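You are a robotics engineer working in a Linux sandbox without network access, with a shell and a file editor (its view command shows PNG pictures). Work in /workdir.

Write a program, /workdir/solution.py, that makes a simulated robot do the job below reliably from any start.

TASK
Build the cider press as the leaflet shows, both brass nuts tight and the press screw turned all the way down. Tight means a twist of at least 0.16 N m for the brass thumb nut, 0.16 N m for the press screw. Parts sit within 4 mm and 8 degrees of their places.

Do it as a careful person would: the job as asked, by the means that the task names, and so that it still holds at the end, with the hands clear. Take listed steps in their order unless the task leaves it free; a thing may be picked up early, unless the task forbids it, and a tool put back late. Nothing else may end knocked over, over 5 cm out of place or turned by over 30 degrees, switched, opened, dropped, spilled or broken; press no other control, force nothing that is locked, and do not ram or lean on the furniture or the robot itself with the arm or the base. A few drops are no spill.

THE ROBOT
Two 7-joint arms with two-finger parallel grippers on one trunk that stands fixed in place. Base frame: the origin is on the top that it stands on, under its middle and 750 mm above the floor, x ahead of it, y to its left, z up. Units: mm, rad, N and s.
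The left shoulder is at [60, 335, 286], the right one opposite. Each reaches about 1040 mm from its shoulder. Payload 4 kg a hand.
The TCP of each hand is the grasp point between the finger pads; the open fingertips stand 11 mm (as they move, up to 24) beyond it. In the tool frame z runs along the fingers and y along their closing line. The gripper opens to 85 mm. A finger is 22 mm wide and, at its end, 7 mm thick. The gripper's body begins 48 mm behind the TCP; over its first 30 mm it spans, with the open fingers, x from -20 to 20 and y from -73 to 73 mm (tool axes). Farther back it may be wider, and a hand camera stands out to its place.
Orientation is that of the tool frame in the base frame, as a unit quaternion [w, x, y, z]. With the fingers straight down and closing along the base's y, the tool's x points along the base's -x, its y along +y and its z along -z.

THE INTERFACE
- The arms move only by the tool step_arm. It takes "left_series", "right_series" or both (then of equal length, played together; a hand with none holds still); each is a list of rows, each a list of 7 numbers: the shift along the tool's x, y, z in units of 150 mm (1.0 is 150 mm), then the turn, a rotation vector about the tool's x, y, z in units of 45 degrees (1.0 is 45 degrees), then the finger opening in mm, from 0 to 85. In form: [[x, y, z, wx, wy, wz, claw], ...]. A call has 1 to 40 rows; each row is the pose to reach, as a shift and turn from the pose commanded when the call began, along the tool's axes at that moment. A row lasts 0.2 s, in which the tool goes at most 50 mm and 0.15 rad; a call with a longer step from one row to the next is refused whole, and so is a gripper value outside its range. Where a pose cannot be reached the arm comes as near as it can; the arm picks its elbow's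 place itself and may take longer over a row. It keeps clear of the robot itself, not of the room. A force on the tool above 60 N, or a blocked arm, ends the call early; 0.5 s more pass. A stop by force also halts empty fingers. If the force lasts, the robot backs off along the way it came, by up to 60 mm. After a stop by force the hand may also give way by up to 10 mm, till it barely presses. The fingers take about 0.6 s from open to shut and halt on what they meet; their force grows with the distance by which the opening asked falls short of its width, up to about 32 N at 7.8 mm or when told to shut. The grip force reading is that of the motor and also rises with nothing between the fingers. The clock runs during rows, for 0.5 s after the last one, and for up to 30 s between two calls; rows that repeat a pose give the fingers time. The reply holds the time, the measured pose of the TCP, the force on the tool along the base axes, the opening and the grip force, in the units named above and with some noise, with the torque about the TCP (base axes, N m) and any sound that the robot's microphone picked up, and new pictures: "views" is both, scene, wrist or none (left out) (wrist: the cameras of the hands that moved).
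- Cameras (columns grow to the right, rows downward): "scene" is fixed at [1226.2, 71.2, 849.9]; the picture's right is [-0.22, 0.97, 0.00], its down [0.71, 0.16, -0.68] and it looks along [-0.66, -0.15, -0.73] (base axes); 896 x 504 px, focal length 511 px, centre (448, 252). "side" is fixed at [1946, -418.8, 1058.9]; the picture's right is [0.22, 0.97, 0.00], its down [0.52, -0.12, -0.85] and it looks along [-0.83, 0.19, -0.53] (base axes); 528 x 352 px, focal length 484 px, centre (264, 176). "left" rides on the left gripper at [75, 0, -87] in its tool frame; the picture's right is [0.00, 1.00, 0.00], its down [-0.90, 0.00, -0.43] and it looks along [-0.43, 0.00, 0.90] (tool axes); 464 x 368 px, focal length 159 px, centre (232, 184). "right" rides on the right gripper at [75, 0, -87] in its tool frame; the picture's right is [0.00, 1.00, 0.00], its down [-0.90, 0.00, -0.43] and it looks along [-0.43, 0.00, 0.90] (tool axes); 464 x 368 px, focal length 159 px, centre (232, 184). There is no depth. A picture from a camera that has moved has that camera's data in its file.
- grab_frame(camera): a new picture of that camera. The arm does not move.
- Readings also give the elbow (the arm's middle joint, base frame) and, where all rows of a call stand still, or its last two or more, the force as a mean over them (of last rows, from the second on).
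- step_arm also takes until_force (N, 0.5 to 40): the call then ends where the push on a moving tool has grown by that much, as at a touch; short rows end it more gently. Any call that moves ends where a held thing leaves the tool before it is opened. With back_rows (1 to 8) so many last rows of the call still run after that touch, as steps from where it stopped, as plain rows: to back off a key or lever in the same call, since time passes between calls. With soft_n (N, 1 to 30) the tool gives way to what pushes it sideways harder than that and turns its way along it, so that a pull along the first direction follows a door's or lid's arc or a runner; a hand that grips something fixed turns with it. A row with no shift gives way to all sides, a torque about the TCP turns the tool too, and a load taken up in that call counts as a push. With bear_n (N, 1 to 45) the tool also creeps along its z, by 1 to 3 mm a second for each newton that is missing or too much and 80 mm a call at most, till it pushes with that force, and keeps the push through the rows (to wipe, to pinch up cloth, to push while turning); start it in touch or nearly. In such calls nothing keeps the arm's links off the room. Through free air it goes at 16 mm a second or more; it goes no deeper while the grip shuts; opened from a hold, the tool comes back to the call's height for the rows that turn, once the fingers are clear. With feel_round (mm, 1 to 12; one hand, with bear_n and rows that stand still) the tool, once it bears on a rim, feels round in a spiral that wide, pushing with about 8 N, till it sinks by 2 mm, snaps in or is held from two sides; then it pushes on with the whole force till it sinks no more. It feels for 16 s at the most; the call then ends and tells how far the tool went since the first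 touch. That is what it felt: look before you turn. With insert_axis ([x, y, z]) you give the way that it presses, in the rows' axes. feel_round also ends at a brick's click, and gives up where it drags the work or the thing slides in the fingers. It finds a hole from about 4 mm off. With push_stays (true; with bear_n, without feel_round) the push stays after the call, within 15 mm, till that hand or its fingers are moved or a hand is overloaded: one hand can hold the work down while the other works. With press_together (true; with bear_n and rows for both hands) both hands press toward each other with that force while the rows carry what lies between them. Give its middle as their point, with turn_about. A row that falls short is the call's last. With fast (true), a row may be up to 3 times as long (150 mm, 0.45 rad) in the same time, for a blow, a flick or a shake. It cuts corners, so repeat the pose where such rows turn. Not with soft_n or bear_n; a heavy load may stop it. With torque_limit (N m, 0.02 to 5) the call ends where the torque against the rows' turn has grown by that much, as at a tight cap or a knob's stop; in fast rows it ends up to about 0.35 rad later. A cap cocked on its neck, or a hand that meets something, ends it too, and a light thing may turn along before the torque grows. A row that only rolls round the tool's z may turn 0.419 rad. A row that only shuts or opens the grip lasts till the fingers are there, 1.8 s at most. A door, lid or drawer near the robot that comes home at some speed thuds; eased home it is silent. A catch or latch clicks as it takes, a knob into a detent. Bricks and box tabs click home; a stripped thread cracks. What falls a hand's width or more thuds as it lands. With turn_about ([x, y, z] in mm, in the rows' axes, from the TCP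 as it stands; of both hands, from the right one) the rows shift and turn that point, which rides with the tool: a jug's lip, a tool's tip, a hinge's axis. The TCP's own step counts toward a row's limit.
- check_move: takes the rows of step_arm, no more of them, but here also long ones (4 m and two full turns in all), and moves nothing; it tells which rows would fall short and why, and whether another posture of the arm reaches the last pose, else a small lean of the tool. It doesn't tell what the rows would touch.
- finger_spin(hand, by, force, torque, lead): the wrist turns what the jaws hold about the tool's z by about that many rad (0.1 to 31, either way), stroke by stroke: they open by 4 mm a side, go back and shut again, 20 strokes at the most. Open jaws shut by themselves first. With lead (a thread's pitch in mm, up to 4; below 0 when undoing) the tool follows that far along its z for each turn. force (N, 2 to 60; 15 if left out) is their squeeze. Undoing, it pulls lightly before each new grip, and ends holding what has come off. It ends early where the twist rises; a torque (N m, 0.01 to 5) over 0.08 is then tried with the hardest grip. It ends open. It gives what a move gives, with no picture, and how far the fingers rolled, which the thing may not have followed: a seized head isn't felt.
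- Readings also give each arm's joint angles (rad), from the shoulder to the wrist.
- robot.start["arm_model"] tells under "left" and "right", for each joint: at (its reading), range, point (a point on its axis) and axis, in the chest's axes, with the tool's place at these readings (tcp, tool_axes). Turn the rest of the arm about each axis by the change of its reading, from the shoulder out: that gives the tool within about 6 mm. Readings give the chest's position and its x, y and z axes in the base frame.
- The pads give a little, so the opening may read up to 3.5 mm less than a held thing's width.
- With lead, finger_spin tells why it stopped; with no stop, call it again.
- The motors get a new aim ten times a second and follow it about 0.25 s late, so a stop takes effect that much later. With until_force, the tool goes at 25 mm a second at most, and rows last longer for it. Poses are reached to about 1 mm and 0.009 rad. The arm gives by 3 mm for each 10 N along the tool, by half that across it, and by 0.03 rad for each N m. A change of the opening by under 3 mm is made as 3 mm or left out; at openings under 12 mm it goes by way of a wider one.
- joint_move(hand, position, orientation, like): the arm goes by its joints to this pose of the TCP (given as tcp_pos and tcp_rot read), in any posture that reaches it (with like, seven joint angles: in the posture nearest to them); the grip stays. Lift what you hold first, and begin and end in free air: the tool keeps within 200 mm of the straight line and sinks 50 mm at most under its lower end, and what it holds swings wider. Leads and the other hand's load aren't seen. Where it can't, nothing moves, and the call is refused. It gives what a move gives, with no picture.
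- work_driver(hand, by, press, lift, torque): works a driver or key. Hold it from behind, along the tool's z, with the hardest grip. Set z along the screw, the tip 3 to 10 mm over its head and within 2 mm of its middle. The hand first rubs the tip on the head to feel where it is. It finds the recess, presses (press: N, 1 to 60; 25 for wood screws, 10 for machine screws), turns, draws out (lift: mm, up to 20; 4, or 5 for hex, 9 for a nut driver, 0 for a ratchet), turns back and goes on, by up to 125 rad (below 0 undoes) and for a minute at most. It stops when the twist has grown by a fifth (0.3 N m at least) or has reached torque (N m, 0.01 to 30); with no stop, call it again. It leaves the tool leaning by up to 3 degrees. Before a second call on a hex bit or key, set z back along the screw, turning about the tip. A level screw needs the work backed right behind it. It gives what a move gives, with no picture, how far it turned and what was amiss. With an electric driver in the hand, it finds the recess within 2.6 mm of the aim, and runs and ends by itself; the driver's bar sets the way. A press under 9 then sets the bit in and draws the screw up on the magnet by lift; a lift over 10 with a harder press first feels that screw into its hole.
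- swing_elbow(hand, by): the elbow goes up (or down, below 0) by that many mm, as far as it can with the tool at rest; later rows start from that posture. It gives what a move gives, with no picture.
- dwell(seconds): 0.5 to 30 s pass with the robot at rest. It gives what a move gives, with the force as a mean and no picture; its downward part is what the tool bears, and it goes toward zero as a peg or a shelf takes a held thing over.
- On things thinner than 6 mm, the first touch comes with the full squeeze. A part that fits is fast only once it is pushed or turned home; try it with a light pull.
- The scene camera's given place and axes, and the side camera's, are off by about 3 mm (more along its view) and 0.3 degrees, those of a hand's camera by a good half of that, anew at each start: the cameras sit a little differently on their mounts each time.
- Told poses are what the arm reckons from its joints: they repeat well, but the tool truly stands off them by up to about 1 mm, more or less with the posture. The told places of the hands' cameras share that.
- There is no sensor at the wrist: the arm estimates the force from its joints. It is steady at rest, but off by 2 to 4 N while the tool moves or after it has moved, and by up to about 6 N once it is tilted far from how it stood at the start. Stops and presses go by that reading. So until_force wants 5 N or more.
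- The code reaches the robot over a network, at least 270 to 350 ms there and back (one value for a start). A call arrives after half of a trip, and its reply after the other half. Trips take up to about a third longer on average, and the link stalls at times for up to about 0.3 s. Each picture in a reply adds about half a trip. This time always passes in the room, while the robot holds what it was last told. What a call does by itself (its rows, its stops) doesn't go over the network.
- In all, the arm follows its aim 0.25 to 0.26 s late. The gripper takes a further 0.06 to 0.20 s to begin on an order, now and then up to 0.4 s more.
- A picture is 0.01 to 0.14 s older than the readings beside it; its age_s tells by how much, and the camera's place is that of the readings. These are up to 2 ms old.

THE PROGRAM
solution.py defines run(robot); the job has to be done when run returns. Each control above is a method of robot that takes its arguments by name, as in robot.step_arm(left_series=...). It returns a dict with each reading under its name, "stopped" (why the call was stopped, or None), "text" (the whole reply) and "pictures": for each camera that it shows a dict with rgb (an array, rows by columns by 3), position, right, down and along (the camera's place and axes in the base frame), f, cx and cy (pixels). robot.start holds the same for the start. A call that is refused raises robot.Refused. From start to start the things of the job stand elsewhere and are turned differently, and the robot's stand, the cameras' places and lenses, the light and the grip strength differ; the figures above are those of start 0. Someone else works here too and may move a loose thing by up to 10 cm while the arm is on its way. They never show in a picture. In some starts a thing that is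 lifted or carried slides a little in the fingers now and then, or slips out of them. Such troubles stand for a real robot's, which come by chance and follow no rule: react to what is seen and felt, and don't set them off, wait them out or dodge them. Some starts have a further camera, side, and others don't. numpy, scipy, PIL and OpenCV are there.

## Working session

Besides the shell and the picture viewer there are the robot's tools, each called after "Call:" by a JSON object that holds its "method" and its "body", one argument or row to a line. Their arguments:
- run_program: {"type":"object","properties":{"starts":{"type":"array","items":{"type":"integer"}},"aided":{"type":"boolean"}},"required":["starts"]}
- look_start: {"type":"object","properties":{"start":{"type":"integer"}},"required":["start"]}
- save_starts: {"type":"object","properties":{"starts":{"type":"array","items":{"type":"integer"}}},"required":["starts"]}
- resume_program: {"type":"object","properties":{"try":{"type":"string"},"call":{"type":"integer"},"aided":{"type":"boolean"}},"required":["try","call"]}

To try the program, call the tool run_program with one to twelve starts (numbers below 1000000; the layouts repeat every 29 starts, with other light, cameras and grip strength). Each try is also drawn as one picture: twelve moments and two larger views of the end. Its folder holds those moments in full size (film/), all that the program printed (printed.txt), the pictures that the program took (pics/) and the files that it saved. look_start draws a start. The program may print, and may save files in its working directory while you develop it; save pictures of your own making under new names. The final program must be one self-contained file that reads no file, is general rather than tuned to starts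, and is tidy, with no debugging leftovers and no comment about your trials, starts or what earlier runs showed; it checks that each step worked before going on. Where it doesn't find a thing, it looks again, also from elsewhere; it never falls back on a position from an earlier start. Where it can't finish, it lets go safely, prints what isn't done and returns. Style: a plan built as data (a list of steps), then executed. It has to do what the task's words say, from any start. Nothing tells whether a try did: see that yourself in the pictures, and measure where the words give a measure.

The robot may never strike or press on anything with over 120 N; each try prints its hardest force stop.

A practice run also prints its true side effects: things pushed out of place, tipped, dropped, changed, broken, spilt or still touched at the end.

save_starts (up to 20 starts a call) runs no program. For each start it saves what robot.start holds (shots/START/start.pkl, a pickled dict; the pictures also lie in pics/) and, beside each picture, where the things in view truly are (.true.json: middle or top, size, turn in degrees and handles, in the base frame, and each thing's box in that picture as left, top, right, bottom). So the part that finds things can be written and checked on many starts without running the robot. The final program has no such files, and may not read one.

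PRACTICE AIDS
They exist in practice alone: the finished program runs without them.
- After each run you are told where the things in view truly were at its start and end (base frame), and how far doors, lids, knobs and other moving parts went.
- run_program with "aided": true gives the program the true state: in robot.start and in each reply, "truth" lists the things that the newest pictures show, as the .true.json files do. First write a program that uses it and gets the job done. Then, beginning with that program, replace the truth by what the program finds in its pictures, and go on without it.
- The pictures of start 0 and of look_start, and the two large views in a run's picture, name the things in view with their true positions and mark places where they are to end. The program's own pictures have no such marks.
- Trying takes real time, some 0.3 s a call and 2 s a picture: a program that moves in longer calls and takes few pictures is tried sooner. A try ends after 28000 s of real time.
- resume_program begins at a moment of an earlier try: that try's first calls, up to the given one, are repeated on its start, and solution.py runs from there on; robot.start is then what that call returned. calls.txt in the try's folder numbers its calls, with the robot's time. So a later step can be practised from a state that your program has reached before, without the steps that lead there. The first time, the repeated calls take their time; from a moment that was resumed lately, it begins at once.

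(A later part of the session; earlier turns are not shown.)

```bash
cd /workdir && cat src/70_work.py src/40_arm.py
```

```text
# ---------------------------------------------------------------- getting about

CRUISE_HEIGHTS = (0, 140, 180, 220, 260, 300, 340, 380)
TALLEST_LOOSE = 100.0
LOOKING_OPENING = 24.0
GREAT_PROMISE = 1.0
CALIBRATION_TOUR = ((-60, 340, -100), (60, 230, -100), (0, 230, 0), (-40, 230, 100))
SURVEY_TOUR = ((-330, 60), (-320, -110), (-170, -130), (-130, 110), (50, -140), (110, 130), (230, -120), (300, 60),
               (410, -70))


def outlooks():
    """Attitudes of the hand, with a line of sight of its camera and what each costs."""
    leans = [(np.eye(4), 0.0)] + [(turn(circle(lean, azimuth)), 0.8 * lean)
                                  for lean in (20 * DEG, 40 * DEG) for azimuth in all_round(8)]
    sights = [(unit(np.array(sight)), cost) for sight, cost in
              (((-0.25, 0, 1), 0.0), ((-0.15, 0.5, 1), 0.15), ((-0.15, -0.5, 1), 0.15))]
    for (lean, lean_cost), yaw, (sight, sight_cost) in itertools.product(leans, all_round(12), sights):
        attitude = lean @ pointing_down(yaw)
        yield attitude, carry(attitude, sight), lean_cost + sight_cost


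OUTLOOK_ATTITUDES, OUTLOOK_SIGHTS, OUTLOOK_COSTS = map(np.array, zip(*outlooks()))


class Worker:
    """The robot at its bench: it moves the arms about and looks at things."""

    def __init__(self, robot):
        self.robot = robot
        self.arms = [Arm(robot, "left"), Arm(robot, "right")]
        self.bench = Bench()
        self.surveys = itertools.count()

    def use(self, arm):
        if arm is not self.arm:
            self.park()
            self.arm = arm

    def park(self):
        arm = self.arm
        if arm.is_tangled():
            with contextlib.suppress(Trouble):
                arm.run_through(arm.path([arm.raised(arm.aim, arm.home[2, 3])], CRUISE_STRIDE))
            arm.untangle()
        self.travel(arm.home)

    def travel(self, goal):
        """Goes up, across and down to the goal, on the lowest route that is clear and suits the arm."""
        arm, routes = self.arm, []

        def room(poses, floor=-np.inf):
            body = arm.body(poses, max(arm.width, arm.opening), arm.load)
            return min(self.bench.room(body), (body[:, 2] - floor).min() + 15)

        least_room = 0.8 * min(room([arm.aim]), room([goal]), 12) - 0.6
        least_ease = min(arm.ease(arm.aim), arm.ease(goal), 0) - 0.15
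        for height, righted in itertools.product(CRUISE_HEIGHTS, (0, 0.5, 1)):
            stops = [arm.raised(arm.aim, height, righted), arm.raised(goal, height, righted), goal]
            rising, across, whole = (arm.route(stops[:count]) for count in (1, 2, 3))
            cramped = max(18 - room(across[len(rising) - 1:], TALLEST_LOOSE), least_room - room(whole), 0)
            strained = max(least_ease - arm.ease(np.array(whole)).min(), 0)
            routes.append((cramped + 8 * strained, whole))
            if not cramped and not strained:
                break
        arm.cruise(min(routes, key=lambda route: route[0])[1])

    def look(self):
        return self.arm.look(self.bench.press)

    def look_at(self, target, distance, earlier=(), arms=None, ignore=None, through=False):
        """A new view of the target from about this distance, and from another side than the earlier ones.
        With through, it does not matter what stands before the target."""
        options = []
        for arm, stretch in itertools.product(arms or self.arms, (1, 1.25, 1.6, 2.2)):
            eyes = target - stretch * distance * OUTLOOK_SIGHTS
            poses = OUTLOOK_ATTITUDES.copy()
            poses[:, :3, 3] = eyes - poses[:, :3, :3] @ CAMERA_PLACE
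            ease = arm.ease(poses)
            merit = ease - OUTLOOK_COSTS - np.log(stretch) - 0.15 * (arm is not self.arm)
            merit -= 0.03 * np.abs(arm.posture(poses).roll - arm.posture(arm.aim).roll)
            for view in earlier:
                merit -= ramp(angle_between(eyes - target, view.eye - target), 40 * DEG, 0)
            options += [(merit[k], arm, poses[k], eyes[k]) for k in np.flatnonzero(ease > 0.1)]
        for _, arm, pose, eye in sorted(options, key=lambda option: -option[0]):
            if ((through or in_sight(target[None], eye, self.bench.screens(ignore))[0])
                    and self.bench.room(arm.body([pose], LOOKING_OPENING, arm.load)) > 14):
                self.use(arm)
                arm.opening = LOOKING_OPENING
                self.travel(pose)
                return self.look()
        raise NoOutlook("there is no clear place to look from")

    def look_round(self, target, distance, count=2, ignore=None, through=False):
        """Views of the target from so many sides, all with the same camera."""
        views = []
        for _ in range(count):
            views.append(self.look_at(target, distance, views, views and [self.arm], ignore, through))
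        return views

    def room_views(self):
        cameras = [name for name in self.robot.start["pictures"] if name in ("scene", "side")]
        return [View(self.robot.grab_frame(camera=name)["pictures"][name], self.bench.press) for name in cameras]

    def calibrate(self):
        """Looks at the sieve from several sides, to learn the press's pose and how the camera sits on the hand.
        Gives the views, or None if they do not show the sieve."""
        arm, bench, views = self.arm, self.bench, []
        outward = heading(bench.press[:3, 3] - arm.shoulder)
        for aside, height, yaw in CALIBRATION_TOUR:
            eye = shift(carry(bench.press, height * Z)) @ pointing_down(outward + yaw * DEG) @ shift(aside * Y)
            pose = eye @ shift(-CAMERA_PLACE)
            while bench.room(arm.body([pose], arm.opening)) < 18:
                pose = shift(0, 0, 10) @ pose
            self.travel(pose)
            views.append(self.look())
            rough = fit_sieve(views[-1:], bench.press, arm.mount, 16)
            if rough and len(views) < 3:
                bench.press = rough[0]
        fine = fit_sieve(views, bench.press, arm.mount, 6, 1)
        if not fine:
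            return None
        bench.press, arm.mount = fine
        for view in views:
            view.press, view.pose = bench.press, view.told @ arm.mount
        return views

    def sight_press(self, views):
        """Finds the press roughly; if these views do not show it, with the hands moved out of the way."""
        self.bench.press = find_press(views)
        if self.bench.press is None:
            for arm in self.arms:
                arm.untangle()
            self.bench.press = find_press(self.room_views() + [arm.look(None) for arm in self.arms])
        if self.bench.press is None:
            raise Trouble("the base of the press was not found")

    def get_bearings(self):
        """Finds the press, takes both hands out of the way and calibrates their cameras. Gives the views taken."""
        hands, pictures = {arm.side: (arm.pose, arm.width) for arm in self.arms}, self.robot.start["pictures"]
        self.sight_press([View(pictures[name], hand=hands.get(name)) for name in pictures])
        for arm in self.arms:
            self.arm, arm.opening = arm, LOOKING_OPENING
            self.park()
        views = []
        for arm in self.arms:
            self.use(arm)
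            tour = self.calibrate()
            if not tour:
                self.sight_press([self.look()] + self.room_views())
                tour = self.calibrate()
            if not tour:
                raise Trouble("the sieve of the press was not found")
            views += tour
        self.bench.loose = [Thing(STAVE, self.bench.press @ place) for place in RACK_PLACES]
        return views

    def leads(self, kinds, count, views, far_views):
        """Fits of what may be things of these kinds, each with a place and its promise: first round where one was
        lost, then wherever the views have their colour."""
        bench = self.bench
        for lost in [thing for thing in reversed(bench.lost) if thing.kind in kinds]:
            with contextlib.suppress(NoOutlook):
                place = np.r_[lost.core[:2], 30]
                fit = locate(lost.kind, place, self.look_round(place, 230, 4, through=True), bench, spread=WIDE)
                if fit.support > FAINT:
                    yield fit, place, GREAT_PROMISE
        for place, match in likely_places(kinds[0], views + far_views, bench, count + 4):
            yield best_of(locate(kind, place, views, bench) for kind in kinds), place, match

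    def search(self, kinds, count, views, far_views):
        """Adds up to so many things of these kinds to the loose ones. Doubtful places get a closer look:
        at once if they promise much, else after all leads."""
        bench, doubtful = self.bench, []
        enough = len(bench.loose) + count

        def look_closer(place):
            with contextlib.suppress(NoOutlook):
                close = self.look_round(place, 170 + kinds[0].size / 2)
                fit = best_of(locate(kind, place, close, bench) for kind in kinds)
                if fit.support > CLEAR:
                    bench.loose.insert(0, Thing(fit.kind, fit.pose))

        for fit, place, promise in self.leads(kinds, count, views, far_views):
            place = carry(fit.pose, fit.kind.core) if fit.support > FAINT else place + (BOARD_TOP * Z + fit.kind.core)
            if fit.support > LOOK_ALIKES[kinds]:
                bench.loose.insert(0, Thing(fit.kind, fit.pose))
            elif promise >= GREAT_PROMISE:
                look_closer(place)
            else:
                doubtful.append((fit.support + promise, place))
            if len(bench.loose) == enough:
                return
        for _, place in sorted(doubtful, key=lambda pair: -pair[0]):
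            if len(bench.loose) < enough:
                look_closer(place)

    def survey(self, wanted, earlier=()):
        """Looks all over the bench, checks the known loose things and searches for the missing ones."""
        bench, views = self.bench, list(earlier)
        aside = circle(25, 2.4 * next(self.surveys))
        for place in SURVEY_TOUR:
            with contextlib.suppress(NoOutlook):
                views.append(self.look_at(carry(bench.press, aside + (*place, 45)), 260, through=True))
        far_views = self.room_views()
        bench.leaflet = bench.leaflet or find_leaflet(views + far_views, bench)
        bench.cloth = find_cloth(views + far_views, bench)
        for thing in [thing for thing in bench.loose if not is_still_there(thing, views, bench)]:
            bench.loose.remove(thing)
            bench.lost.append(thing)

        def missing(kinds):
            return sum(kind in kinds for kind in wanted) - sum(thing.kind in kinds for thing in bench.loose)

        for kinds in LOOK_ALIKES:
            if missing(kinds) > 0:
                self.search(kinds, missing(kinds), views, far_views)
            if missing(kinds) <= 0:
                bench.lost = [thing for thing in bench.lost if thing.kind not in kinds]


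# ---------------------------------------------------------------- moving

UPPER_ARM, FOREARM, WRIST_TO_TCP, ROOM_ROUND_LINKS = 421.0, 314.0, 310.0, 64.0
CRUISE_STRIDE = 35.0
Posture = namedtuple("Posture", "elbow wrist length lean bend sway roll")
Load = namedtuple("Load", "kind pose width origin")


def roll_between(start, end):
    """The roll about the tool's axis that is left once that axis has swung into place."""
    return heading((swing(start[:3, 2], end[:3, 2]) @ start)[:3, :3].T @ end[:3, 0])


def poses_between(start, end, stride, full_turns=0):
    """Poses in even steps up to the end: the tool's axis swings over while the tool rolls about it."""
    lean, way = untwist(swing(start[:3, 2], end[:3, 2]))[3:], end[:3, 3] - start[:3, 3]
    roll = roll_between(start, end) + 2 * np.pi * full_turns
    rows = max(np.linalg.norm(way) / stride, np.linalg.norm([roll, *lean]) / 0.14, 1e-6)
    return [frame((turn(share * lean) @ start @ turn(share * roll * Z))[:3, :3], start[:3, 3] + share * way)
            for share in np.linspace(0, 1, int(np.ceil(rows)) + 1)[1:]]


class Arm:
    """One arm with its hand and camera."""

    def __init__(self, robot, side):
        self.robot, self.side = robot, side
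        self.model = model = {name: np.array(value) for name, value in robot.start["arm_model"][side].items()}
        self.chest = frame(np.transpose(robot.start["chest axes"]), robot.start["chest position"])
        self.shoulder = carry(self.chest, model["point"][1])
        self.swivel_sense = np.sign(model["axis"][0][2])
        self.roll_sense = np.sign(np.dot(model["axis"][6], model["tool_axes"][2]))
        outward = np.sign(self.shoulder[1])
        self.home = shift(self.shoulder + (450, 150 * outward, 54)) @ pointing_down(-outward)
        self.mount = np.eye(4)
        self.load = None
        self.follow(robot.start)
        self.opening = min(self.width, 85.0)

    @property
    def held(self):
        return Thing(self.load.kind, self.pose @ self.load.pose)

    def follow(self, reply, wanted=None):
        """Takes in the readings and keeps track of the commanded pose (aim), from which the next rows count.
        Tells whether the wanted pose was reached."""
        w, x, y, z = reply[self.side + "_tcp_rot"]
        self.pose = frame(Rotation.from_quat([x, y, z, w]).as_matrix(), reply[self.side + "_tcp_pos"])
        self.width = reply[self.side + "_grip_width"]
        self.elbow = np.array(reply[self.side + "_elbow"])
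        self.joints = np.array(reply[self.side + "_joint angles"])
        self.reply = reply
        off = None if wanted is None else untwist(inverse(wanted) @ self.pose)
        if off is None or np.abs(off / np.repeat([7, 0.05], 3)).max() > 1:
            self.aim, self.doubt = self.pose, 1.0
            return False
        self.doubt = min(1.0, self.doubt + np.linalg.norm(wanted[:3, 3] - self.aim[:3, 3]) / 800)
        self.aim = wanted @ twist(off * self.doubt)
        self.doubt = max(0.2, self.doubt / (1 + self.doubt))
        return True

    def look(self, press):
        self.play([self.aim], views="wrist")
        return View(self.reply["pictures"][self.side], press, (self.pose, self.width), self.mount)

    def posture(self, poses):
        """How the arm stands at these poses with its elbow up: the wrist's distance from the shoulder,
        how far the upper arm leans out, how much the wrist bends, how far aside from downward, and its roll."""
        wrist = poses[..., :3, 3] - WRIST_TO_TCP * poses[..., :3, 2]
        length = np.linalg.norm(wrist - self.shoulder, axis=-1, keepdims=True)
        out = (wrist - self.shoulder) / length
        along = np.clip((length ** 2 + UPPER_ARM ** 2 - FOREARM ** 2) / (2 * length), -UPPER_ARM, UPPER_ARM)
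        elbow = self.shoulder + along * out + np.sqrt(UPPER_ARM ** 2 - along ** 2) * unit(Z - out * out[..., 2:])
        lean = angle_between(out, Z) - np.arccos(along[..., 0] / UPPER_ARM)
        forearm, aside = unit(wrist - elbow), unit(np.cross(Z, out))
        x, y, z = np.einsum("...i,...ij->j...", forearm, poses[..., :3, :3])
        sway = angle_between(poses[..., :3, 2] - z[..., None] * forearm, np.cross(aside, forearm))
        return Posture(elbow, wrist, length[..., 0], lean, np.arccos(np.clip(z, -1, 1)), sway, -np.arctan2(y, x))

    def leeway(self, points):
        """How far the points stay from the other arm, which leans forward from its shoulder."""
        ahead = points[..., 0] - self.shoulder[0] - 0.4 * np.maximum(points[..., 2] - self.shoulder[2], 0)
        return np.hypot(ahead, points[..., 1] + self.shoulder[1])

    def ease(self, poses):
        """How well the arm reaches these poses, clear of the robot itself: below 0 not at all, 1 with room to spare."""
        _, wrist, length, lean, bend, sway, roll = self.posture(poses)
        leeway = np.minimum(self.leeway(wrist), self.leeway(carry_each(poses, CAMERA_PLACE[None])[..., 0, :]) + 12)
        return np.min([np.ones_like(length), (722 - length) / 60, (length - 260) / 40, (lean - 0.12) / 0.35,
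                       (bend - 0.3) / 0.3, (1.95 - bend) / 0.2, (2 - sway) / 0.6, (2.7 - np.abs(roll)) / 0.5,
                       (wrist[..., 0] - 130) / 40, (leeway - 112) / 30], 0)

    def body(self, poses, opening, load=None):
        """Points on the arm, the hand and its load at these poses, each with the room to keep round it."""
        poses, skin = np.array(poses), hand_skin(round(opening))
        if load:
            skin = np.r_[skin, np.insert(carry(load.pose, load.kind.skin), 3, 0.0, 1)]
        hand = np.c_[carry_each(poses, skin[:, :3]).reshape(-1, 3), np.tile(skin[:, 3], len(poses))]
        elbow, wrist = self.posture(poses)[:2]
        links = np.r_[np.linspace(0.8 * self.shoulder + 0.2 * elbow, elbow, 12), np.linspace(elbow, wrist, 10)]
        return np.r_[hand, np.insert(links.reshape(-1, 3), 3, ROOM_ROUND_LINKS, 1)]

    def raised(self, pose, height, righted=0.0):
        """The pose lifted to at least this height, with this share of its lean taken out, and moved in or out
        as far as the arm's reach then asks. A righted hand keeps the roll of its wrist."""
        if pose[2, 3] >= height and not righted:
            return pose
        roll = self.posture(pose).roll
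        attitude = turn(righted * untwist(swing(pose[:3, 2], -Z))[3:]) @ pose
        pose = frame(attitude[:3, :3], (*pose[:2, 3], max(pose[2, 3], height)))
        inward = unit((self.shoulder - self.posture(pose).wrist) * (1, 1, 0))
        while self.posture(pose).length > 705:
            pose = shift(5 * inward) @ pose
        while self.posture(pose).lean < 0.12 and self.posture(pose).length < 700:
            pose = shift(-5 * inward) @ pose
        return pose @ turn(Z * (roll - self.posture(pose).roll)) if righted else pose

    def path(self, stops, stride):
        """Poses from the present aim through the stops, by the shortest way."""
        return [pose for start, end in zip([self.aim, *stops], stops) for pose in poses_between(start, end, stride)]

    def route(self, stops):
        """Poses from the present aim through the stops, rolling the way that keeps the wrist off its stop."""
        poses, wound = [self.aim], self.joints[6] * self.roll_sense
        for end in stops:
            shortest, end_roll = wound + roll_between(poses[-1], end), self.posture(end).roll
            wound = end_roll if abs(end_roll) < 2.8 else shortest
            poses += poses_between(poses[-1], end, CRUISE_STRIDE, round((wound - shortest) / (2 * np.pi)))
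        return poses[1:]

    def play(self, poses, views="none", **options):
        """Runs through the poses, in as many calls as it takes. Tells whether something stopped the arm."""
        while poses:
            moves = [untwist(inverse(self.aim) @ pose) for pose in poses[:40]]
            count = next((k for k, move in enumerate(moves) if np.linalg.norm(move[3:]) > 2.8), len(moves))
            rows = [[*(move[:3] / 150).tolist(), *(move[3:] / (45 * DEG)).tolist(), float(self.opening)]
                    for move in moves[:count]]
            end, poses = poses[count - 1], poses[count:]
            reply = self.robot.step_arm(views=views, **{self.side + "_series": rows}, **options)
            reached = self.follow(reply, None if reply["stopped"] else end)
            if self.load and self.width < self.load.width - 3:
                lost, self.load = self.held, None
                raise Trouble(f"the {lost.kind.name} slipped out of the fingers", lost)
            if reply["stopped"]:
                return True
            if not reached:
                raise Trouble(f"the {self.side} arm fell short of its pose")
        return False

    def run_through(self, poses, **options):
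        """Plays the poses where nothing should be in the way."""
        if self.play(poses, **options):
            raise Trouble(f"the {self.side} arm was stopped: {self.reply['stopped']}")

    def cruise(self, poses):
        """Moves through free air in short legs, bringing the elbow up after each."""
        for first in range(0, len(poses), 10):
            self.run_through(poses[first:first + 10])
            self.lift_elbow()

    def creep(self, *stops):
        """Moves slowly between things, and gives up on meeting one."""
        self.run_through(self.path(stops, 8.0), until_force=16)

    def feel(self, stop, force=7):
        """Moves on to a light touch; tells whether there was one."""
        return self.play(self.path([stop], 3.0), until_force=force)

    def grip(self, opening):
        self.opening = opening
        self.play([self.aim])

    def lift_elbow(self):
        sag = self.posture(self.pose).elbow[2] - self.elbow[2]
        if sag > 15:
            self.follow(self.robot.swing_elbow(hand=self.side, by=float(min(sag, 200))), self.aim)

    def is_tangled(self):
        """Whether the joints stand otherwise than posture takes them to."""
        return min(self.joints[1] + 0.2, self.joints[3], self.joints[5]) < 0 or np.abs(self.joints[[2, 4]]).max() > 2.3

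    def pose_at(self, joints):
        model, pose = self.model, self.chest
        for point, axis, angle in zip(model["point"], model["axis"], joints - model["at"]):
            pose = pose @ shift(point) @ turn(axis * angle) @ shift(-point)
        return pose @ frame(model["tool_axes"].T, model["tcp"])

    def go_by_joints(self, joints):
        pose = self.pose_at(joints)
        x, y, z, w = Rotation.from_matrix(pose[:3, :3]).as_quat().tolist()
        self.follow(self.robot.joint_move(hand=self.side, position=pose[:3, 3].tolist(), orientation=[w, x, y, z],
                                          like=joints.tolist()))

    def untangle(self):
        """Goes by the joints to over its home, elbow up: in one move, or else in small ones that stay high."""
        _, wrist, _, lean, bend, _, roll = self.posture(self.home)
        goal = np.array([self.swivel_sense * heading(wrist - self.shoulder), lean, 0, 1.15, 0, bend,
                         self.roll_sense * roll])
        for count in (1, 12):
            way = np.linspace(self.joints, goal, count + 1)[1:]
            if all(self.pose_at(joints)[2, 3] > min(self.pose[2, 3], 280) - 20 for joints in way):
                with contextlib.suppress(self.robot.Refused):
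                    for joints in way:
                        self.go_by_joints(joints)
                    return
        raise Trouble(f"the {self.side} arm finds no way home")
```

```bash
cd /workdir && cat src/80_build.py src/dev_common.py src/dev_trace.py src/dev_drop.py src/dev_staves.py
```

```text
# ---------------------------------------------------------------- building

HOVER = 10.0
TRIES, MOVES = 10, 5
PECKS = np.r_[circle(1.1, all_round(6)[[0, 3, 1, 4, 2, 5]]), circle(2.3, all_round(10))]

# Seat is the part's pose in the press, and guide the thing that it is sighted against. The other numbers are heights
# over the seat: where the way in begins, where the hand lets go, and how much higher it may come to a stop.
Place = namedtuple("Place", "title kind seat guide mouth let_go slack most_lean", defaults=(0.0, 5.0, MOST_LEAN))
# Seat is the part's pose when it is all the way down, and travel how far the thread takes it.
Tighten = namedtuple("Tighten", "title kind seat travel pitch torque")


class Builder(Worker):
    """Carries out the steps of a plan."""

    def __init__(self, robot, plan):
        super().__init__(robot)
        self.to_do = list(plan)

    @property
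    def wanted(self):
        return [step.kind for step in self.to_do if isinstance(step, Place)]

    @property
    def ready_arms(self):
        return sorted(self.arms, key=lambda arm: arm is not self.arm)

    def examine(self, kind):
        """A loose thing of this kind. Unless the rack holds it in place, it is looked at closely from two sides."""
        bench = self.bench
        kinds = next(kinds for kinds in LOOK_ALIKES if kind in kinds)
        things = [thing for thing in bench.loose if thing.kind in kinds]
        for thing in sorted(things, key=lambda thing: thing.kind is not kind):
            if bench.rack_place(thing.kind, thing.pose) is not None:
                return thing
            views = self.look_round(thing.core, 120 + kind.size / 2, ignore=thing)
            fit = best_of(locate(other, thing.core, views, bench, thing) for other in kinds if other in self.wanted)
            if fit.support < FAIR:
                bench.loose.remove(thing)
                raise Trouble(f"the {thing.kind.name} is no longer where it was", thing)
            thing.kind, thing.pose = fit.kind, fit.pose
            if fit.kind is kind:
                return thing
        raise Trouble(f"no {kind.name} was found")

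    def take_hold(self, thing, transfer):
        """Comes up to the thing, makes sure that it is still there, and shuts the fingers on it."""
        self.use(transfer.arm)
        arm = self.arm
        arm.opening = transfer.opening
        self.travel(thing.pose @ transfer.grasp @ shift(0, 0, -APPROACH))
        if self.bench.rack_place(thing.kind, thing.pose) is None:
            fit = refit(thing.kind, thing.pose, [self.look()], self.bench, thing)
            if fit.support < FAINT:
                raise Trouble(f"the {thing.kind.name} is no longer where it was")
            thing.pose = fit.pose
        hand = thing.pose @ transfer.grasp
        arm.creep(hand @ shift(0, 0, 10 - APPROACH), hand)
        arm.grip(0)
        if not -4 < arm.width - transfer.width < (7 if thing.kind is SCREW else 3):
            arm.grip(transfer.opening)
            raise Trouble(f"the fingers did not shut on the {thing.kind.name} as they should")

    def pick_up(self, thing, transfer):
        try:
            self.take_hold(thing, transfer)
        except Trouble:
            self.bench.lost.append(thing)
            raise
        finally:
            self.bench.loose.remove(thing)
        arm = self.arm
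        off = untwist(inverse(arm.pose) @ thing.pose @ transfer.grasp) * (1, 0, 1, 0, 1, 0)
        arm.load = Load(thing.kind, twist(off) @ inverse(transfer.grasp), arm.width, thing.pose)
        arm.creep(shift(0, 0, APPROACH) @ arm.aim)

    def see_load(self, view):
        """Finds how the part now sits in the fingers. The long parts may turn there, and the hoop sags."""
        arm, kind = self.arm, self.arm.load.kind
        pads = arm.pose @ shift(0, 0, fingertip(arm.load.width) - 8)
        play = (1.5, 0.3, 1e-2, 0.03 if kind is HOOP else 1e-3, 0.02, 0.03 if kind in (HOOP, BEAM) else 1e-3)
        near, far = (refine(kind, arm.held.pose, [view], play, pivot=pads, reaches=reaches)
                     for reaches in (REACHES, (7, 5) + REACHES))
        fit = far if 0.85 * far.support > near.support else near
        if fit.support > FAINT:
            arm.load = arm.load._replace(pose=inverse(arm.pose) @ fit.pose)

    def see_guide(self, kind, view):
        """How far what the part goes onto stands from where it was taken to be."""
        bench, arm = self.bench, self.arm
        if kind is BASE:
            sighted = fit_sieve([view], bench.press, arm.mount, 5)
            return sighted[0] @ inverse(bench.press) if sighted else np.eye(4)
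        guide = next(thing for thing in bench.seated if thing.kind is kind)
        fit = refine(kind, guide.pose, [view], LEVEL_PLAY, bench.screens(guide) + [arm.held])
        return fit.pose @ inverse(guide.pose) if fit.support > FAINT else np.eye(4)

    def work_in(self, goal, low_enough):
        """Lowers the part to its goal; where it meets a rim, tries a little to each side.
        Tells whether it got there."""
        arm = self.arm
        hand = goal @ inverse(arm.load.pose)
        offset, lowest = np.zeros(3), np.inf
        arm.creep(shift(0, 0, arm.aim[2, 3] - hand[2, 3] - 3) @ hand)
        while True:
            arm.feel(shift(offset - 6 * Z) @ hand)
            height = arm.pose[2, 3] - hand[2, 3]
            if height < low_enough:
                return True
            if height < lowest - 2.5:
                lowest, offsets = height, iter(offset + PECKS)
            backed_off = shift(offset + (height + 4) * Z) @ hand
            offset = next(offsets, None)
            if offset is None:
                return False
            arm.run_through(arm.path([backed_off, shift(offset + (height + 4) * Z) @ hand], 4.0))

    def let_go(self):
        arm = self.arm
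        width, arm.load = arm.load.width, None
        arm.grip(width + LET_GO_BY)
        arm.creep(arm.aim @ shift(0, 0, -APPROACH))

    def set_down(self, goal):
        """Puts the part down on the bench."""
        arm = self.arm
        self.travel(shift(0, 0, APPROACH) @ goal @ inverse(arm.load.pose))
        self.see_load(self.look())
        self.work_in(goal, 10.0)
        self.bench.loose.insert(0, Thing(arm.load.kind, goal))
        self.let_go()

    def drag(self, thing, arm, hand, step):
        """Slides the thing along under the shut fingertips."""
        self.use(arm)
        arm.opening = 0.0
        self.travel(shift(0, 0, APPROACH) @ hand)
        arm.feel(shift(0, 0, -5) @ hand)
        arm.run_through(arm.path([step @ arm.aim], 6.0), bear_n=8)
        thing.pose = step @ thing.pose
        arm.creep(shift(0, 0, APPROACH) @ arm.aim)

    def move_aside(self, thing, plan_finish):
        """Brings a thing that lies awkwardly to where it is easier to take."""
        transfer = plan_regrasp(thing, plan_finish, self.bench, self.ready_arms)
        if transfer:
            self.pick_up(thing, transfer)
            self.set_down(transfer.goal)
            return
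        drag = plan_drag(thing, self.bench, self.ready_arms)
        if not drag:
            self.bench.loose.sort(key=lambda other: other is thing)
            raise Trouble(f"there is no way to take the {thing.kind.name}")
        self.drag(thing, *drag)

    def fetch(self, step):
        """Picks up a part so that it can go on its seat, and gives the goal there."""
        def plan_finish(thing, bench):
            goals = shift(0, 0, step.let_go) @ bench.press @ step.seat @ step.kind.fits
            return plan_transfer(thing, goals, bench, self.ready_arms, step.most_lean, step.mouth - step.let_go + HOVER)

        for _ in range(MOVES):
            thing = self.examine(step.kind)
            transfer = plan_finish(thing, self.bench)
            if transfer:
                self.pick_up(thing, transfer)
                return transfer.goal
            self.move_aside(thing, plan_finish)
        raise Trouble(f"the {step.kind.name} could not be stood upright")

    def see_seated(self, thing, views, rises=(0,)):
        """The best fit of a part on its seat or this far above it, however it is turned."""
        screens = self.bench.screens(thing)
        spins = (0, 20 * DEG, -20 * DEG) if thing.kind is SCREW else (0,)
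        play = (1.5, 1.5, 1e-3 if len(views) == 1 else 2, 0.01, 0.01, 0.1)
        return best_of(refine(thing.kind, shift(0, 0, rise) @ thing.pose @ turn(Z * spin), views, play, screens)
                       for rise in rises for spin in spins)

    def check_seat(self, thing, least=FAIR):
        """Makes sure that the pictures show the part on its seat: from where the hand is, else from two more sides."""
        def agrees(fit):
            return fit.support > least and np.linalg.norm(carry(fit.pose, thing.kind.core) - thing.core) < 4

        views = [self.look()]
        if agrees(self.see_seated(thing, views)):
            return
        for _ in range(2):
            views.append(self.look_at(thing.top, 150, views, ignore=thing))
        if not agrees(self.see_seated(thing, views, np.arange(0, 25, 4))):
            raise Trouble(f"the {thing.kind.name} is not on its seat")

    def place(self, step):
        """Fetches a part and puts it on its seat."""
        goal = self.fetch(step)
        arm = self.arm
        self.travel(shift(0, 0, step.mouth - step.let_go + HOVER) @ goal @ inverse(arm.load.pose))
        view = self.look()
        self.see_load(view)
        if not self.work_in(self.see_guide(step.guide, view) @ goal, step.slack):
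            raise Trouble(f"the {step.kind.name} does not go in")
        with self.bench.presume_seated(Thing(step.kind, shift(0, 0, -step.let_go) @ goal)) as thing:
            self.let_go()
            self.check_seat(thing)

    def fell_into_place(self, step):
        """Whether a part that was lost right over its seat has dropped onto it."""
        bench, thing = self.bench, Thing(step.kind, self.bench.press @ step.seat)
        for lost in bench.lost:
            if lost.kind is step.kind and np.linalg.norm((lost.core - thing.core)[:2]) < 30:
                bench.lost.remove(lost)
                with contextlib.suppress(Trouble), bench.presume_seated(thing):
                    self.check_seat(thing, CLEAR)
                return thing in bench.seated
        return False

    def tighten(self, step):
        """Turns a part down its thread until it resists with the torque asked."""
        bench = self.bench
        seat = bench.press @ step.seat
        thing = min((thing for thing in bench.seated if thing.kind is step.kind),
                    key=lambda thing: np.linalg.norm(thing.pose[:3, 3] - seat[:3, 3]))
        transfer = plan_transfer(thing, thing.pose @ step.kind.twins, bench, self.ready_arms, 0.0)
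        if not transfer:
            raise Trouble(f"there is no way to take the {step.kind.name}")
        self.take_hold(thing, transfer)
        arm = self.arm
        arm.feel(shift(0, 0, -4) @ arm.aim, 6)
        start = arm.pose[2, 3]
        while True:
            arm.follow(self.robot.finger_spin(hand=arm.side, by=31, force=15, torque=step.torque, lead=step.pitch))
            if arm.reply["stopped"] or start - arm.pose[2, 3] > step.travel + 5:
                break
        outcome, arm.opening = arm.reply["stopped"], arm.width
        arm.creep(shift(0, 0, APPROACH) @ arm.aim)
        if "torque" not in (outcome or ""):
            raise Trouble(f"the {step.kind.name} did not get tight")
        thing.pose = frame(thing.pose[:3, :3], seat[:3, 3])
        self.check_seat(thing)

    def back_out(self):
        """Lifts the hand clear, and puts down what it holds where that came from."""
        arm = self.arm
        with contextlib.suppress(Trouble):
            arm.play(arm.path([arm.raised(arm.aim, arm.aim[2, 3] + APPROACH)], 8.0), until_force=25)
        if arm.is_tangled():
            self.park()
        if arm.load:
            self.set_down(arm.load.origin)

    def attempt(self, title, action, *arguments):
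        """Does the action; on trouble, tells of it. Gives whether all went well."""
        try:
            action(*arguments)
        except (Trouble, self.robot.Refused) as trouble:
            print(f"{title}: {trouble}")
            if isinstance(trouble, Trouble) and trouble.lost:
                self.bench.lost.append(trouble.lost)
            return False
        return True

    def do(self, step):
        (self.place if isinstance(step, Place) else self.tighten)(step)

    def do_again(self, step):
        self.back_out()
        if not (isinstance(step, Place) and self.fell_into_place(step)):
            self.survey(self.wanted)
            self.do(step)

    def carry_out(self, step):
        """Tries a step several times, looking round anew in between. Tells whether it was done."""
        return any(self.attempt(step.title, action, step) for action in [self.do] + [self.do_again] * (TRIES - 1))

    def build(self):
        if not self.attempt("take stock", lambda: self.survey(self.wanted, self.get_bearings())):
            return
        while self.to_do and self.carry_out(self.to_do[0]):
            self.to_do.pop(0)
        if self.to_do:
            self.attempt("let go", self.back_out)
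        self.attempt("take the hand away", self.park)


def make_plan():
    """The leaflet's steps. The ring of staves is closed last on the side of the rack."""
    plan = []
    for number, slot in enumerate((0, 11, 1, 10, 2, 9, 3, 8, 5, 6, 4, 7), 1):
        seat = turn(Z * SLOT_ANGLES[slot]) @ shift(SLOT_RADIUS, 0, SLOT_FLOOR)
        plan.append(Place(f"set stave {number}", STAVE, seat, BASE, mouth=88, slack=9, most_lean=30 * DEG))
    plan += [Place("put the hoop over the posts", HOOP, shift(0, 0, HOOP_SEAT), BASE, mouth=89, let_go=20, slack=1),
             Place("put the plunger in", PLUNGER, shift(0, 0, SIEVE_TOP), BASE, mouth=73),
             Place("put the cap on the plunger", CAP, shift(0, 0, 120), PLUNGER, mouth=10),
             Place("put the beam on the posts", BEAM, shift(0, 0, BEAM_SEAT), HOOP, mouth=30)]
    for number, post in enumerate(POST_PLACES, 1):
        plan += [Place(f"put nut {number} on", NUT, shift(*post, 172.5), BEAM, mouth=8.5, slack=4.5, most_lean=0),
                 Tighten(f"tighten nut {number}", NUT, shift(*post, 165), travel=9, pitch=1.25, torque=0.3)]
    return plan + [Place("put the screw into the beam", SCREW, shift(0, 0, 145), BEAM, mouth=24, slack=6),
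                   Tighten("turn the screw down", SCREW, shift(0, 0, 137), travel=9, pitch=1.5, torque=0.3)]


def run(robot):
    builder = Builder(robot, make_plan())
    builder.build()
    print("Not done: " + "; ".join(step.title for step in builder.to_do) if builder.to_do else "The press is built.")

import pickle, time
np.set_printoptions(precision=2, suppress=True, linewidth=200)
LOG = open("log.txt", "w", buffering=1)
import builtins, traceback
def log(*a): builtins.print(*a, file=LOG)
VF = open("views.pkl", "wb")
def keep(tag, v, **k):
    pickle.dump(dict(tag=tag, told=v.told, pose=v.pose, rgb=v.rgb, hand=v.hand, f=v.focal, **k), VF); VF.flush(); return v
def dump():
    import resource
    r = resource.getrusage(resource.RUSAGE_SELF); log("cpu %.0fs mem %.0f MB" % (r.ru_utime + r.ru_stime, r.ru_maxrss / 1024))
cv2.setNumThreads(1)
READINGS = ("time_s", "left_", "right_", "chest ")
class Proxy:
    def __init__(self, robot, first=0):
        self.r, self.n, self.Refused = robot, first, robot.Refused
        self.start = dict(robot.start)
        self.truth = self.start.get("truth")
    def __getattr__(self, name):
        def call(**k):
            out = getattr(self.r, name)(**k)
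            self.n += 1
            if out.get("pictures"): self.truth = out.get("truth")
            extra = [l for l in out["text"].split("\n") if l and not l.startswith(READINGS) and "joints allow" not in l and "stops so far" not in l and "changed by as much" not in l and "hardest press" not in l and l != "taken" and "push on" not in l]
            if extra: log("   #%d %s t=%s" % (self.n, name, out.get("time_s")), " | ".join(extra)[:420])
            return out
        return call
def rel(press, pose): return untwist(inverse(press) @ pose) * [1,1,1,1/DEG,1/DEG,1/DEG]
T0 = time.time()
CUR = {}
def desc(kind, pose):
    B = CUR["b"].bench
    c = carry(inverse(B.press) @ pose, kind.core); ax = (inverse(B.press) @ pose)[:3]
    return "%s(%.1f,%.1f,%.1f t%.0f a%.0f y%.1f)" % (kind.name, *c, np.arccos(np.clip(ax[2, 2], -1, 1)) / DEG, heading(ax[:, 2]) / DEG, heading(ax[:, 0]) / DEG)
def state():
    b = CUR["b"]; B = b.bench; L = b.arm.load
    ts = lambda l: [(t.kind.name, t.pose.copy()) for t in l]
    return dict(press=B.press, loose=ts(B.loose), seated=ts(B.seated), leaflet=B.leaflet.pose if B.leaflet else None, side=b.arm.side,
                load=(L.kind.name, L.pose, L.width, L.origin) if L else None, step=b.to_do[0].title if b.to_do else "", call=b.robot.n, truth=b.robot.truth,
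                lost=ts(B.lost), mounts=[a.mount for a in b.arms], left=len(b.to_do))
def wrap(owner, name, after=None, before=None):
    get, put = (owner.__getitem__, owner.__setitem__) if isinstance(owner, dict) else (lambda n: getattr(owner, n), lambda n, f: setattr(owner, n, f))
    old = get(name)
    def new(*a, **k):
        pre = before(*a, **k) if before else None
        t = time.time()
        out = old(*a, **k)
        if after: after(out, pre, time.time() - t, *a, **k)
        return out
    put(name, new)
import sys
G = globals()
def caller():
    f = sys._getframe(2)
    while f.f_code.co_name in ("new", "<lambda>", "<genexpr>", "<listcomp>", "look_at", "on_refine", "look", "best_of", "refit", "look_round", "on_locate", "on_share", "is_still_there"): f = f.f_back
    return f.f_code.co_name
wrap(Arm, "look", lambda v, p, t, arm, press: keep(caller(), v, **state()) if caller() not in ("calibrate", "place", "check_seat") or CUR.get("all") else None)
wrap(Worker, "room_views", lambda vs, p, t, w: [keep("room", v, **state()) for v in vs])
wrap(Worker, "calibrate", lambda o, p, t, w: log("FIT", w.arm.side, untwist(w.bench.press) * [1,1,1,1,1,1000], untwist(w.arm.mount) * [1,1,1,1000,1000,1000]))
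def on_survey(o, p, t, w, *a):
    B = w.bench
    log("STOCK %.0fs" % t, sum(x.kind is STAVE for x in B.loose), " ".join(desc(x.kind, x.pose) for x in B.loose if B.rack_place(x.kind, x.pose) is None), "leaflet", bool(B.leaflet), "cloth", bool(B.cloth))
wrap(Worker, "survey", on_survey)
SHARE = {}
def on_share(o, p, t, fit, *a): SHARE[fit.pose.tobytes()] = o
wrap(G, "credit", on_share)
def on_locate(f, p, t, kind, place, views, *a, **k):
    log("  locate", caller(), len(views), desc(kind, f.pose), "%.2f %.1fs" % (f.support, t))
wrap(G, "locate", on_locate)
def on_refine(f, p, t, kind, pose, views, *a, **k):
    c = caller()
    if c in ("take_hold", "see_load", "see_guide", "see_seated"):
        fr = CUR["b"].arm.pose if c in ("take_hold", "see_load") else CUR["b"].bench.press
        d = carry(f.pose, kind.core) - carry(pose, kind.core); r = untwist(f.pose @ inverse(pose))[3:] / DEG
        log("  %s %s sup %.2f d" % (c, kind.name, f.support), fr[:3, :3].T @ d, fr[:3, :3].T @ r, len(views))
wrap(G, "refine", on_refine)
def on_sieve(o, p, t, views, press, *a):
    if caller() == "see_guide": log("  sieve", rel(press, o[0])[[0, 1, 5]] if o else None)
wrap(G, "fit_sieve", on_sieve)
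def on_plan(tr, p, t, thing, goals, *a, **k):
    if thing not in CUR["b"].bench.loose + CUR["b"].bench.seated: return
    if not tr: return log("  plan none %.1fs" % t, len(goals))
    pk, pl = thing.pose @ tr.grasp, tr.goal @ tr.grasp
    tip = carry(tr.grasp, (0, 0, fingertip(tr.width)))
    log("  plan %s w%.0f tip" % (tr.arm.side, tr.width), tip, "lean %.0f/%.0f" % (angle_between(pk[:3, 2], -Z) / DEG, angle_between(pl[:3, 2], -Z) / DEG), "ease %.2f/%.2f" % (tr.arm.ease(pk), tr.arm.ease(pl)), "->", desc(thing.kind, tr.goal), "%.1fs" % t)
wrap(G, "plan_transfer", on_plan)
wrap(Builder, "take_hold", lambda o, p, t, b, *a: log("  width %.1f" % b.arm.width))
def on_feel(o, p, t, arm, stop, *a):
    log("  feel", "touch" if o else "free", rel(CUR["b"].bench.press, arm.pose @ arm.load.pose if arm.load else arm.pose)[:3], "left %.1f" % (arm.pose[2, 3] - stop[2, 3]), "F", arm.reply[arm.side + "_force"])
wrap(Arm, "feel", on_feel)
def on_follow(o, p, t, arm, reply, wanted=None):
    if wanted is not None:
        e = untwist(inverse(wanted) @ arm.pose)
        if np.abs(e[:3]).max() > 1.5 or np.abs(e[3:]).max() > .02: log("    off", e[:3], e[3:] * 1000, arm.joints)
wrap(Arm, "follow", on_follow)
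for name in ("place", "tighten"):
    wrap(Builder, name, before=lambda b, step: log("== %s  #%d %.0fs" % (step.title, b.robot.n, time.time() - T0)))
wrap(G, "plan_drag", lambda o, p, t, thing, *a: log("  drag", o and (o[0].side, CUR["b"].bench.press[:3, :3].T @ o[2][:3, 3]), "%.0fs" % t))
def before_cruise(arm, poses):
    P = np.array(poses); e = arm.ease(P); r = CUR["b"].bench.room(arm.body(P, max(arm.width, arm.opening), arm.load))
    if e.min() < min(e[0], 0) - 0.15 or r < 0.3: log("    route h%.0f ease %.2f room %.1f" % (P[:, 2, 3].max(), e.min(), r))
wrap(Arm, "cruise", before=before_cruise)
SAG = []
def before_lift(arm):
    p = arm.posture(arm.pose); sag = p.elbow[2] - arm.elbow[2]; B = CUR["b"].bench; gap = 999
    if B.leaflet: gap = distance_to(LEAFLET.solids, carry(inverse(B.leaflet.pose), np.r_[np.linspace(arm.shoulder, arm.elbow, 30), np.linspace(arm.elbow, p.wrist, 20)])).min()
    SAG.append((sag, gap, abs(arm.joints[4]), abs(arm.joints[5]), abs(arm.joints[6])))
    if sag > 70 or gap < 62: log("    sag %.0f gap %.0f" % (sag, gap), arm.joints)
wrap(Arm, "lift_elbow", before=before_lift)
_print = print
def print(*a): _print(*a); log("!!", *a)
def run(robot):
    robot = Proxy(robot)
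    b = CUR["b"] = Builder(robot, make_plan())
    try:
        trial(b)
        print("Not done: " + "; ".join(step.title for step in b.to_do[:2]) if b.to_do else "The press is built.")
    except Exception as e:
        log(traceback.format_exc()); _print("CRASH", repr(e)[:200])
    finally:
        S = np.array(SAG or [[0] * 5]); log("END #%d %.0fs" % (robot.n, time.time() - T0), "legs %d lifts %d" % (len(S), (S[:, 0] > 15).sum()), "max", S.max(0), "min", S.min(0)); dump()
def trial(b): b.build()

import random
DROP = dict(chance=lambda b, kind: 0.0, count=0, row=None, rows=(1, 26))
_pick_up, _play = Builder.pick_up, Arm.play
def pick_up(self, thing, transfer):
    DROP["row"] = random.randint(*DROP["rows"]) if random.random() < DROP["chance"](self, thing.kind) else None
    _pick_up(self, thing, transfer)
def play(arm, poses, views="none", **options):
    k = DROP["row"]
    if k is None or not arm.load or options.get("until_force") == 7 or len(poses) < 2: return _play(arm, poses, views, **options)
    if k >= len(poses):
        DROP["row"] -= len(poses); return _play(arm, poses, views, **options)
    DROP["row"] = None; DROP["count"] += 1
    poses = poses[:k + 3]
    rows = [[*(m[:3] / 150).tolist(), *(m[3:] / (45 * DEG)).tolist(), 0.0 if i < k else arm.load.width + 8] for i, m in enumerate(untwist(inverse(arm.aim) @ p) for p in poses)]
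    log("  DROP", arm.load.kind.name, "row", k, rel(CUR["b"].bench.press, poses[min(k, len(poses) - 1)] @ arm.load.pose)[:3])
    arm.follow(arm.robot.step_arm(views="none", **{arm.side + "_series": rows}))
    arm.grip(0)
Builder.pick_up, Arm.play = pick_up, play
random.seed()
def trial(b):
    n = len(b.to_do)
    DROP["chance"] = lambda b, kind: 0.3 * (DROP["count"] < 3)
    rest = b.to_do[12:]
    b.attempt("take stock", lambda: b.survey(b.wanted, b.get_bearings()))
    while len(b.to_do) > len(rest):
        if not b.carry_out(b.to_do[0]): break
        b.to_do.pop(0)
        if DROP["count"] >= 3 and all(b.bench.rack_place(t.kind, t.pose) is not None for t in b.bench.loose if t.kind is STAVE) and sum(t.kind is STAVE for t in b.bench.loose) == len(b.to_do) - len(rest): log("ALL RECOVERED"); break
    b.attempt("away", lambda: (b.back_out(), b.park()))
```

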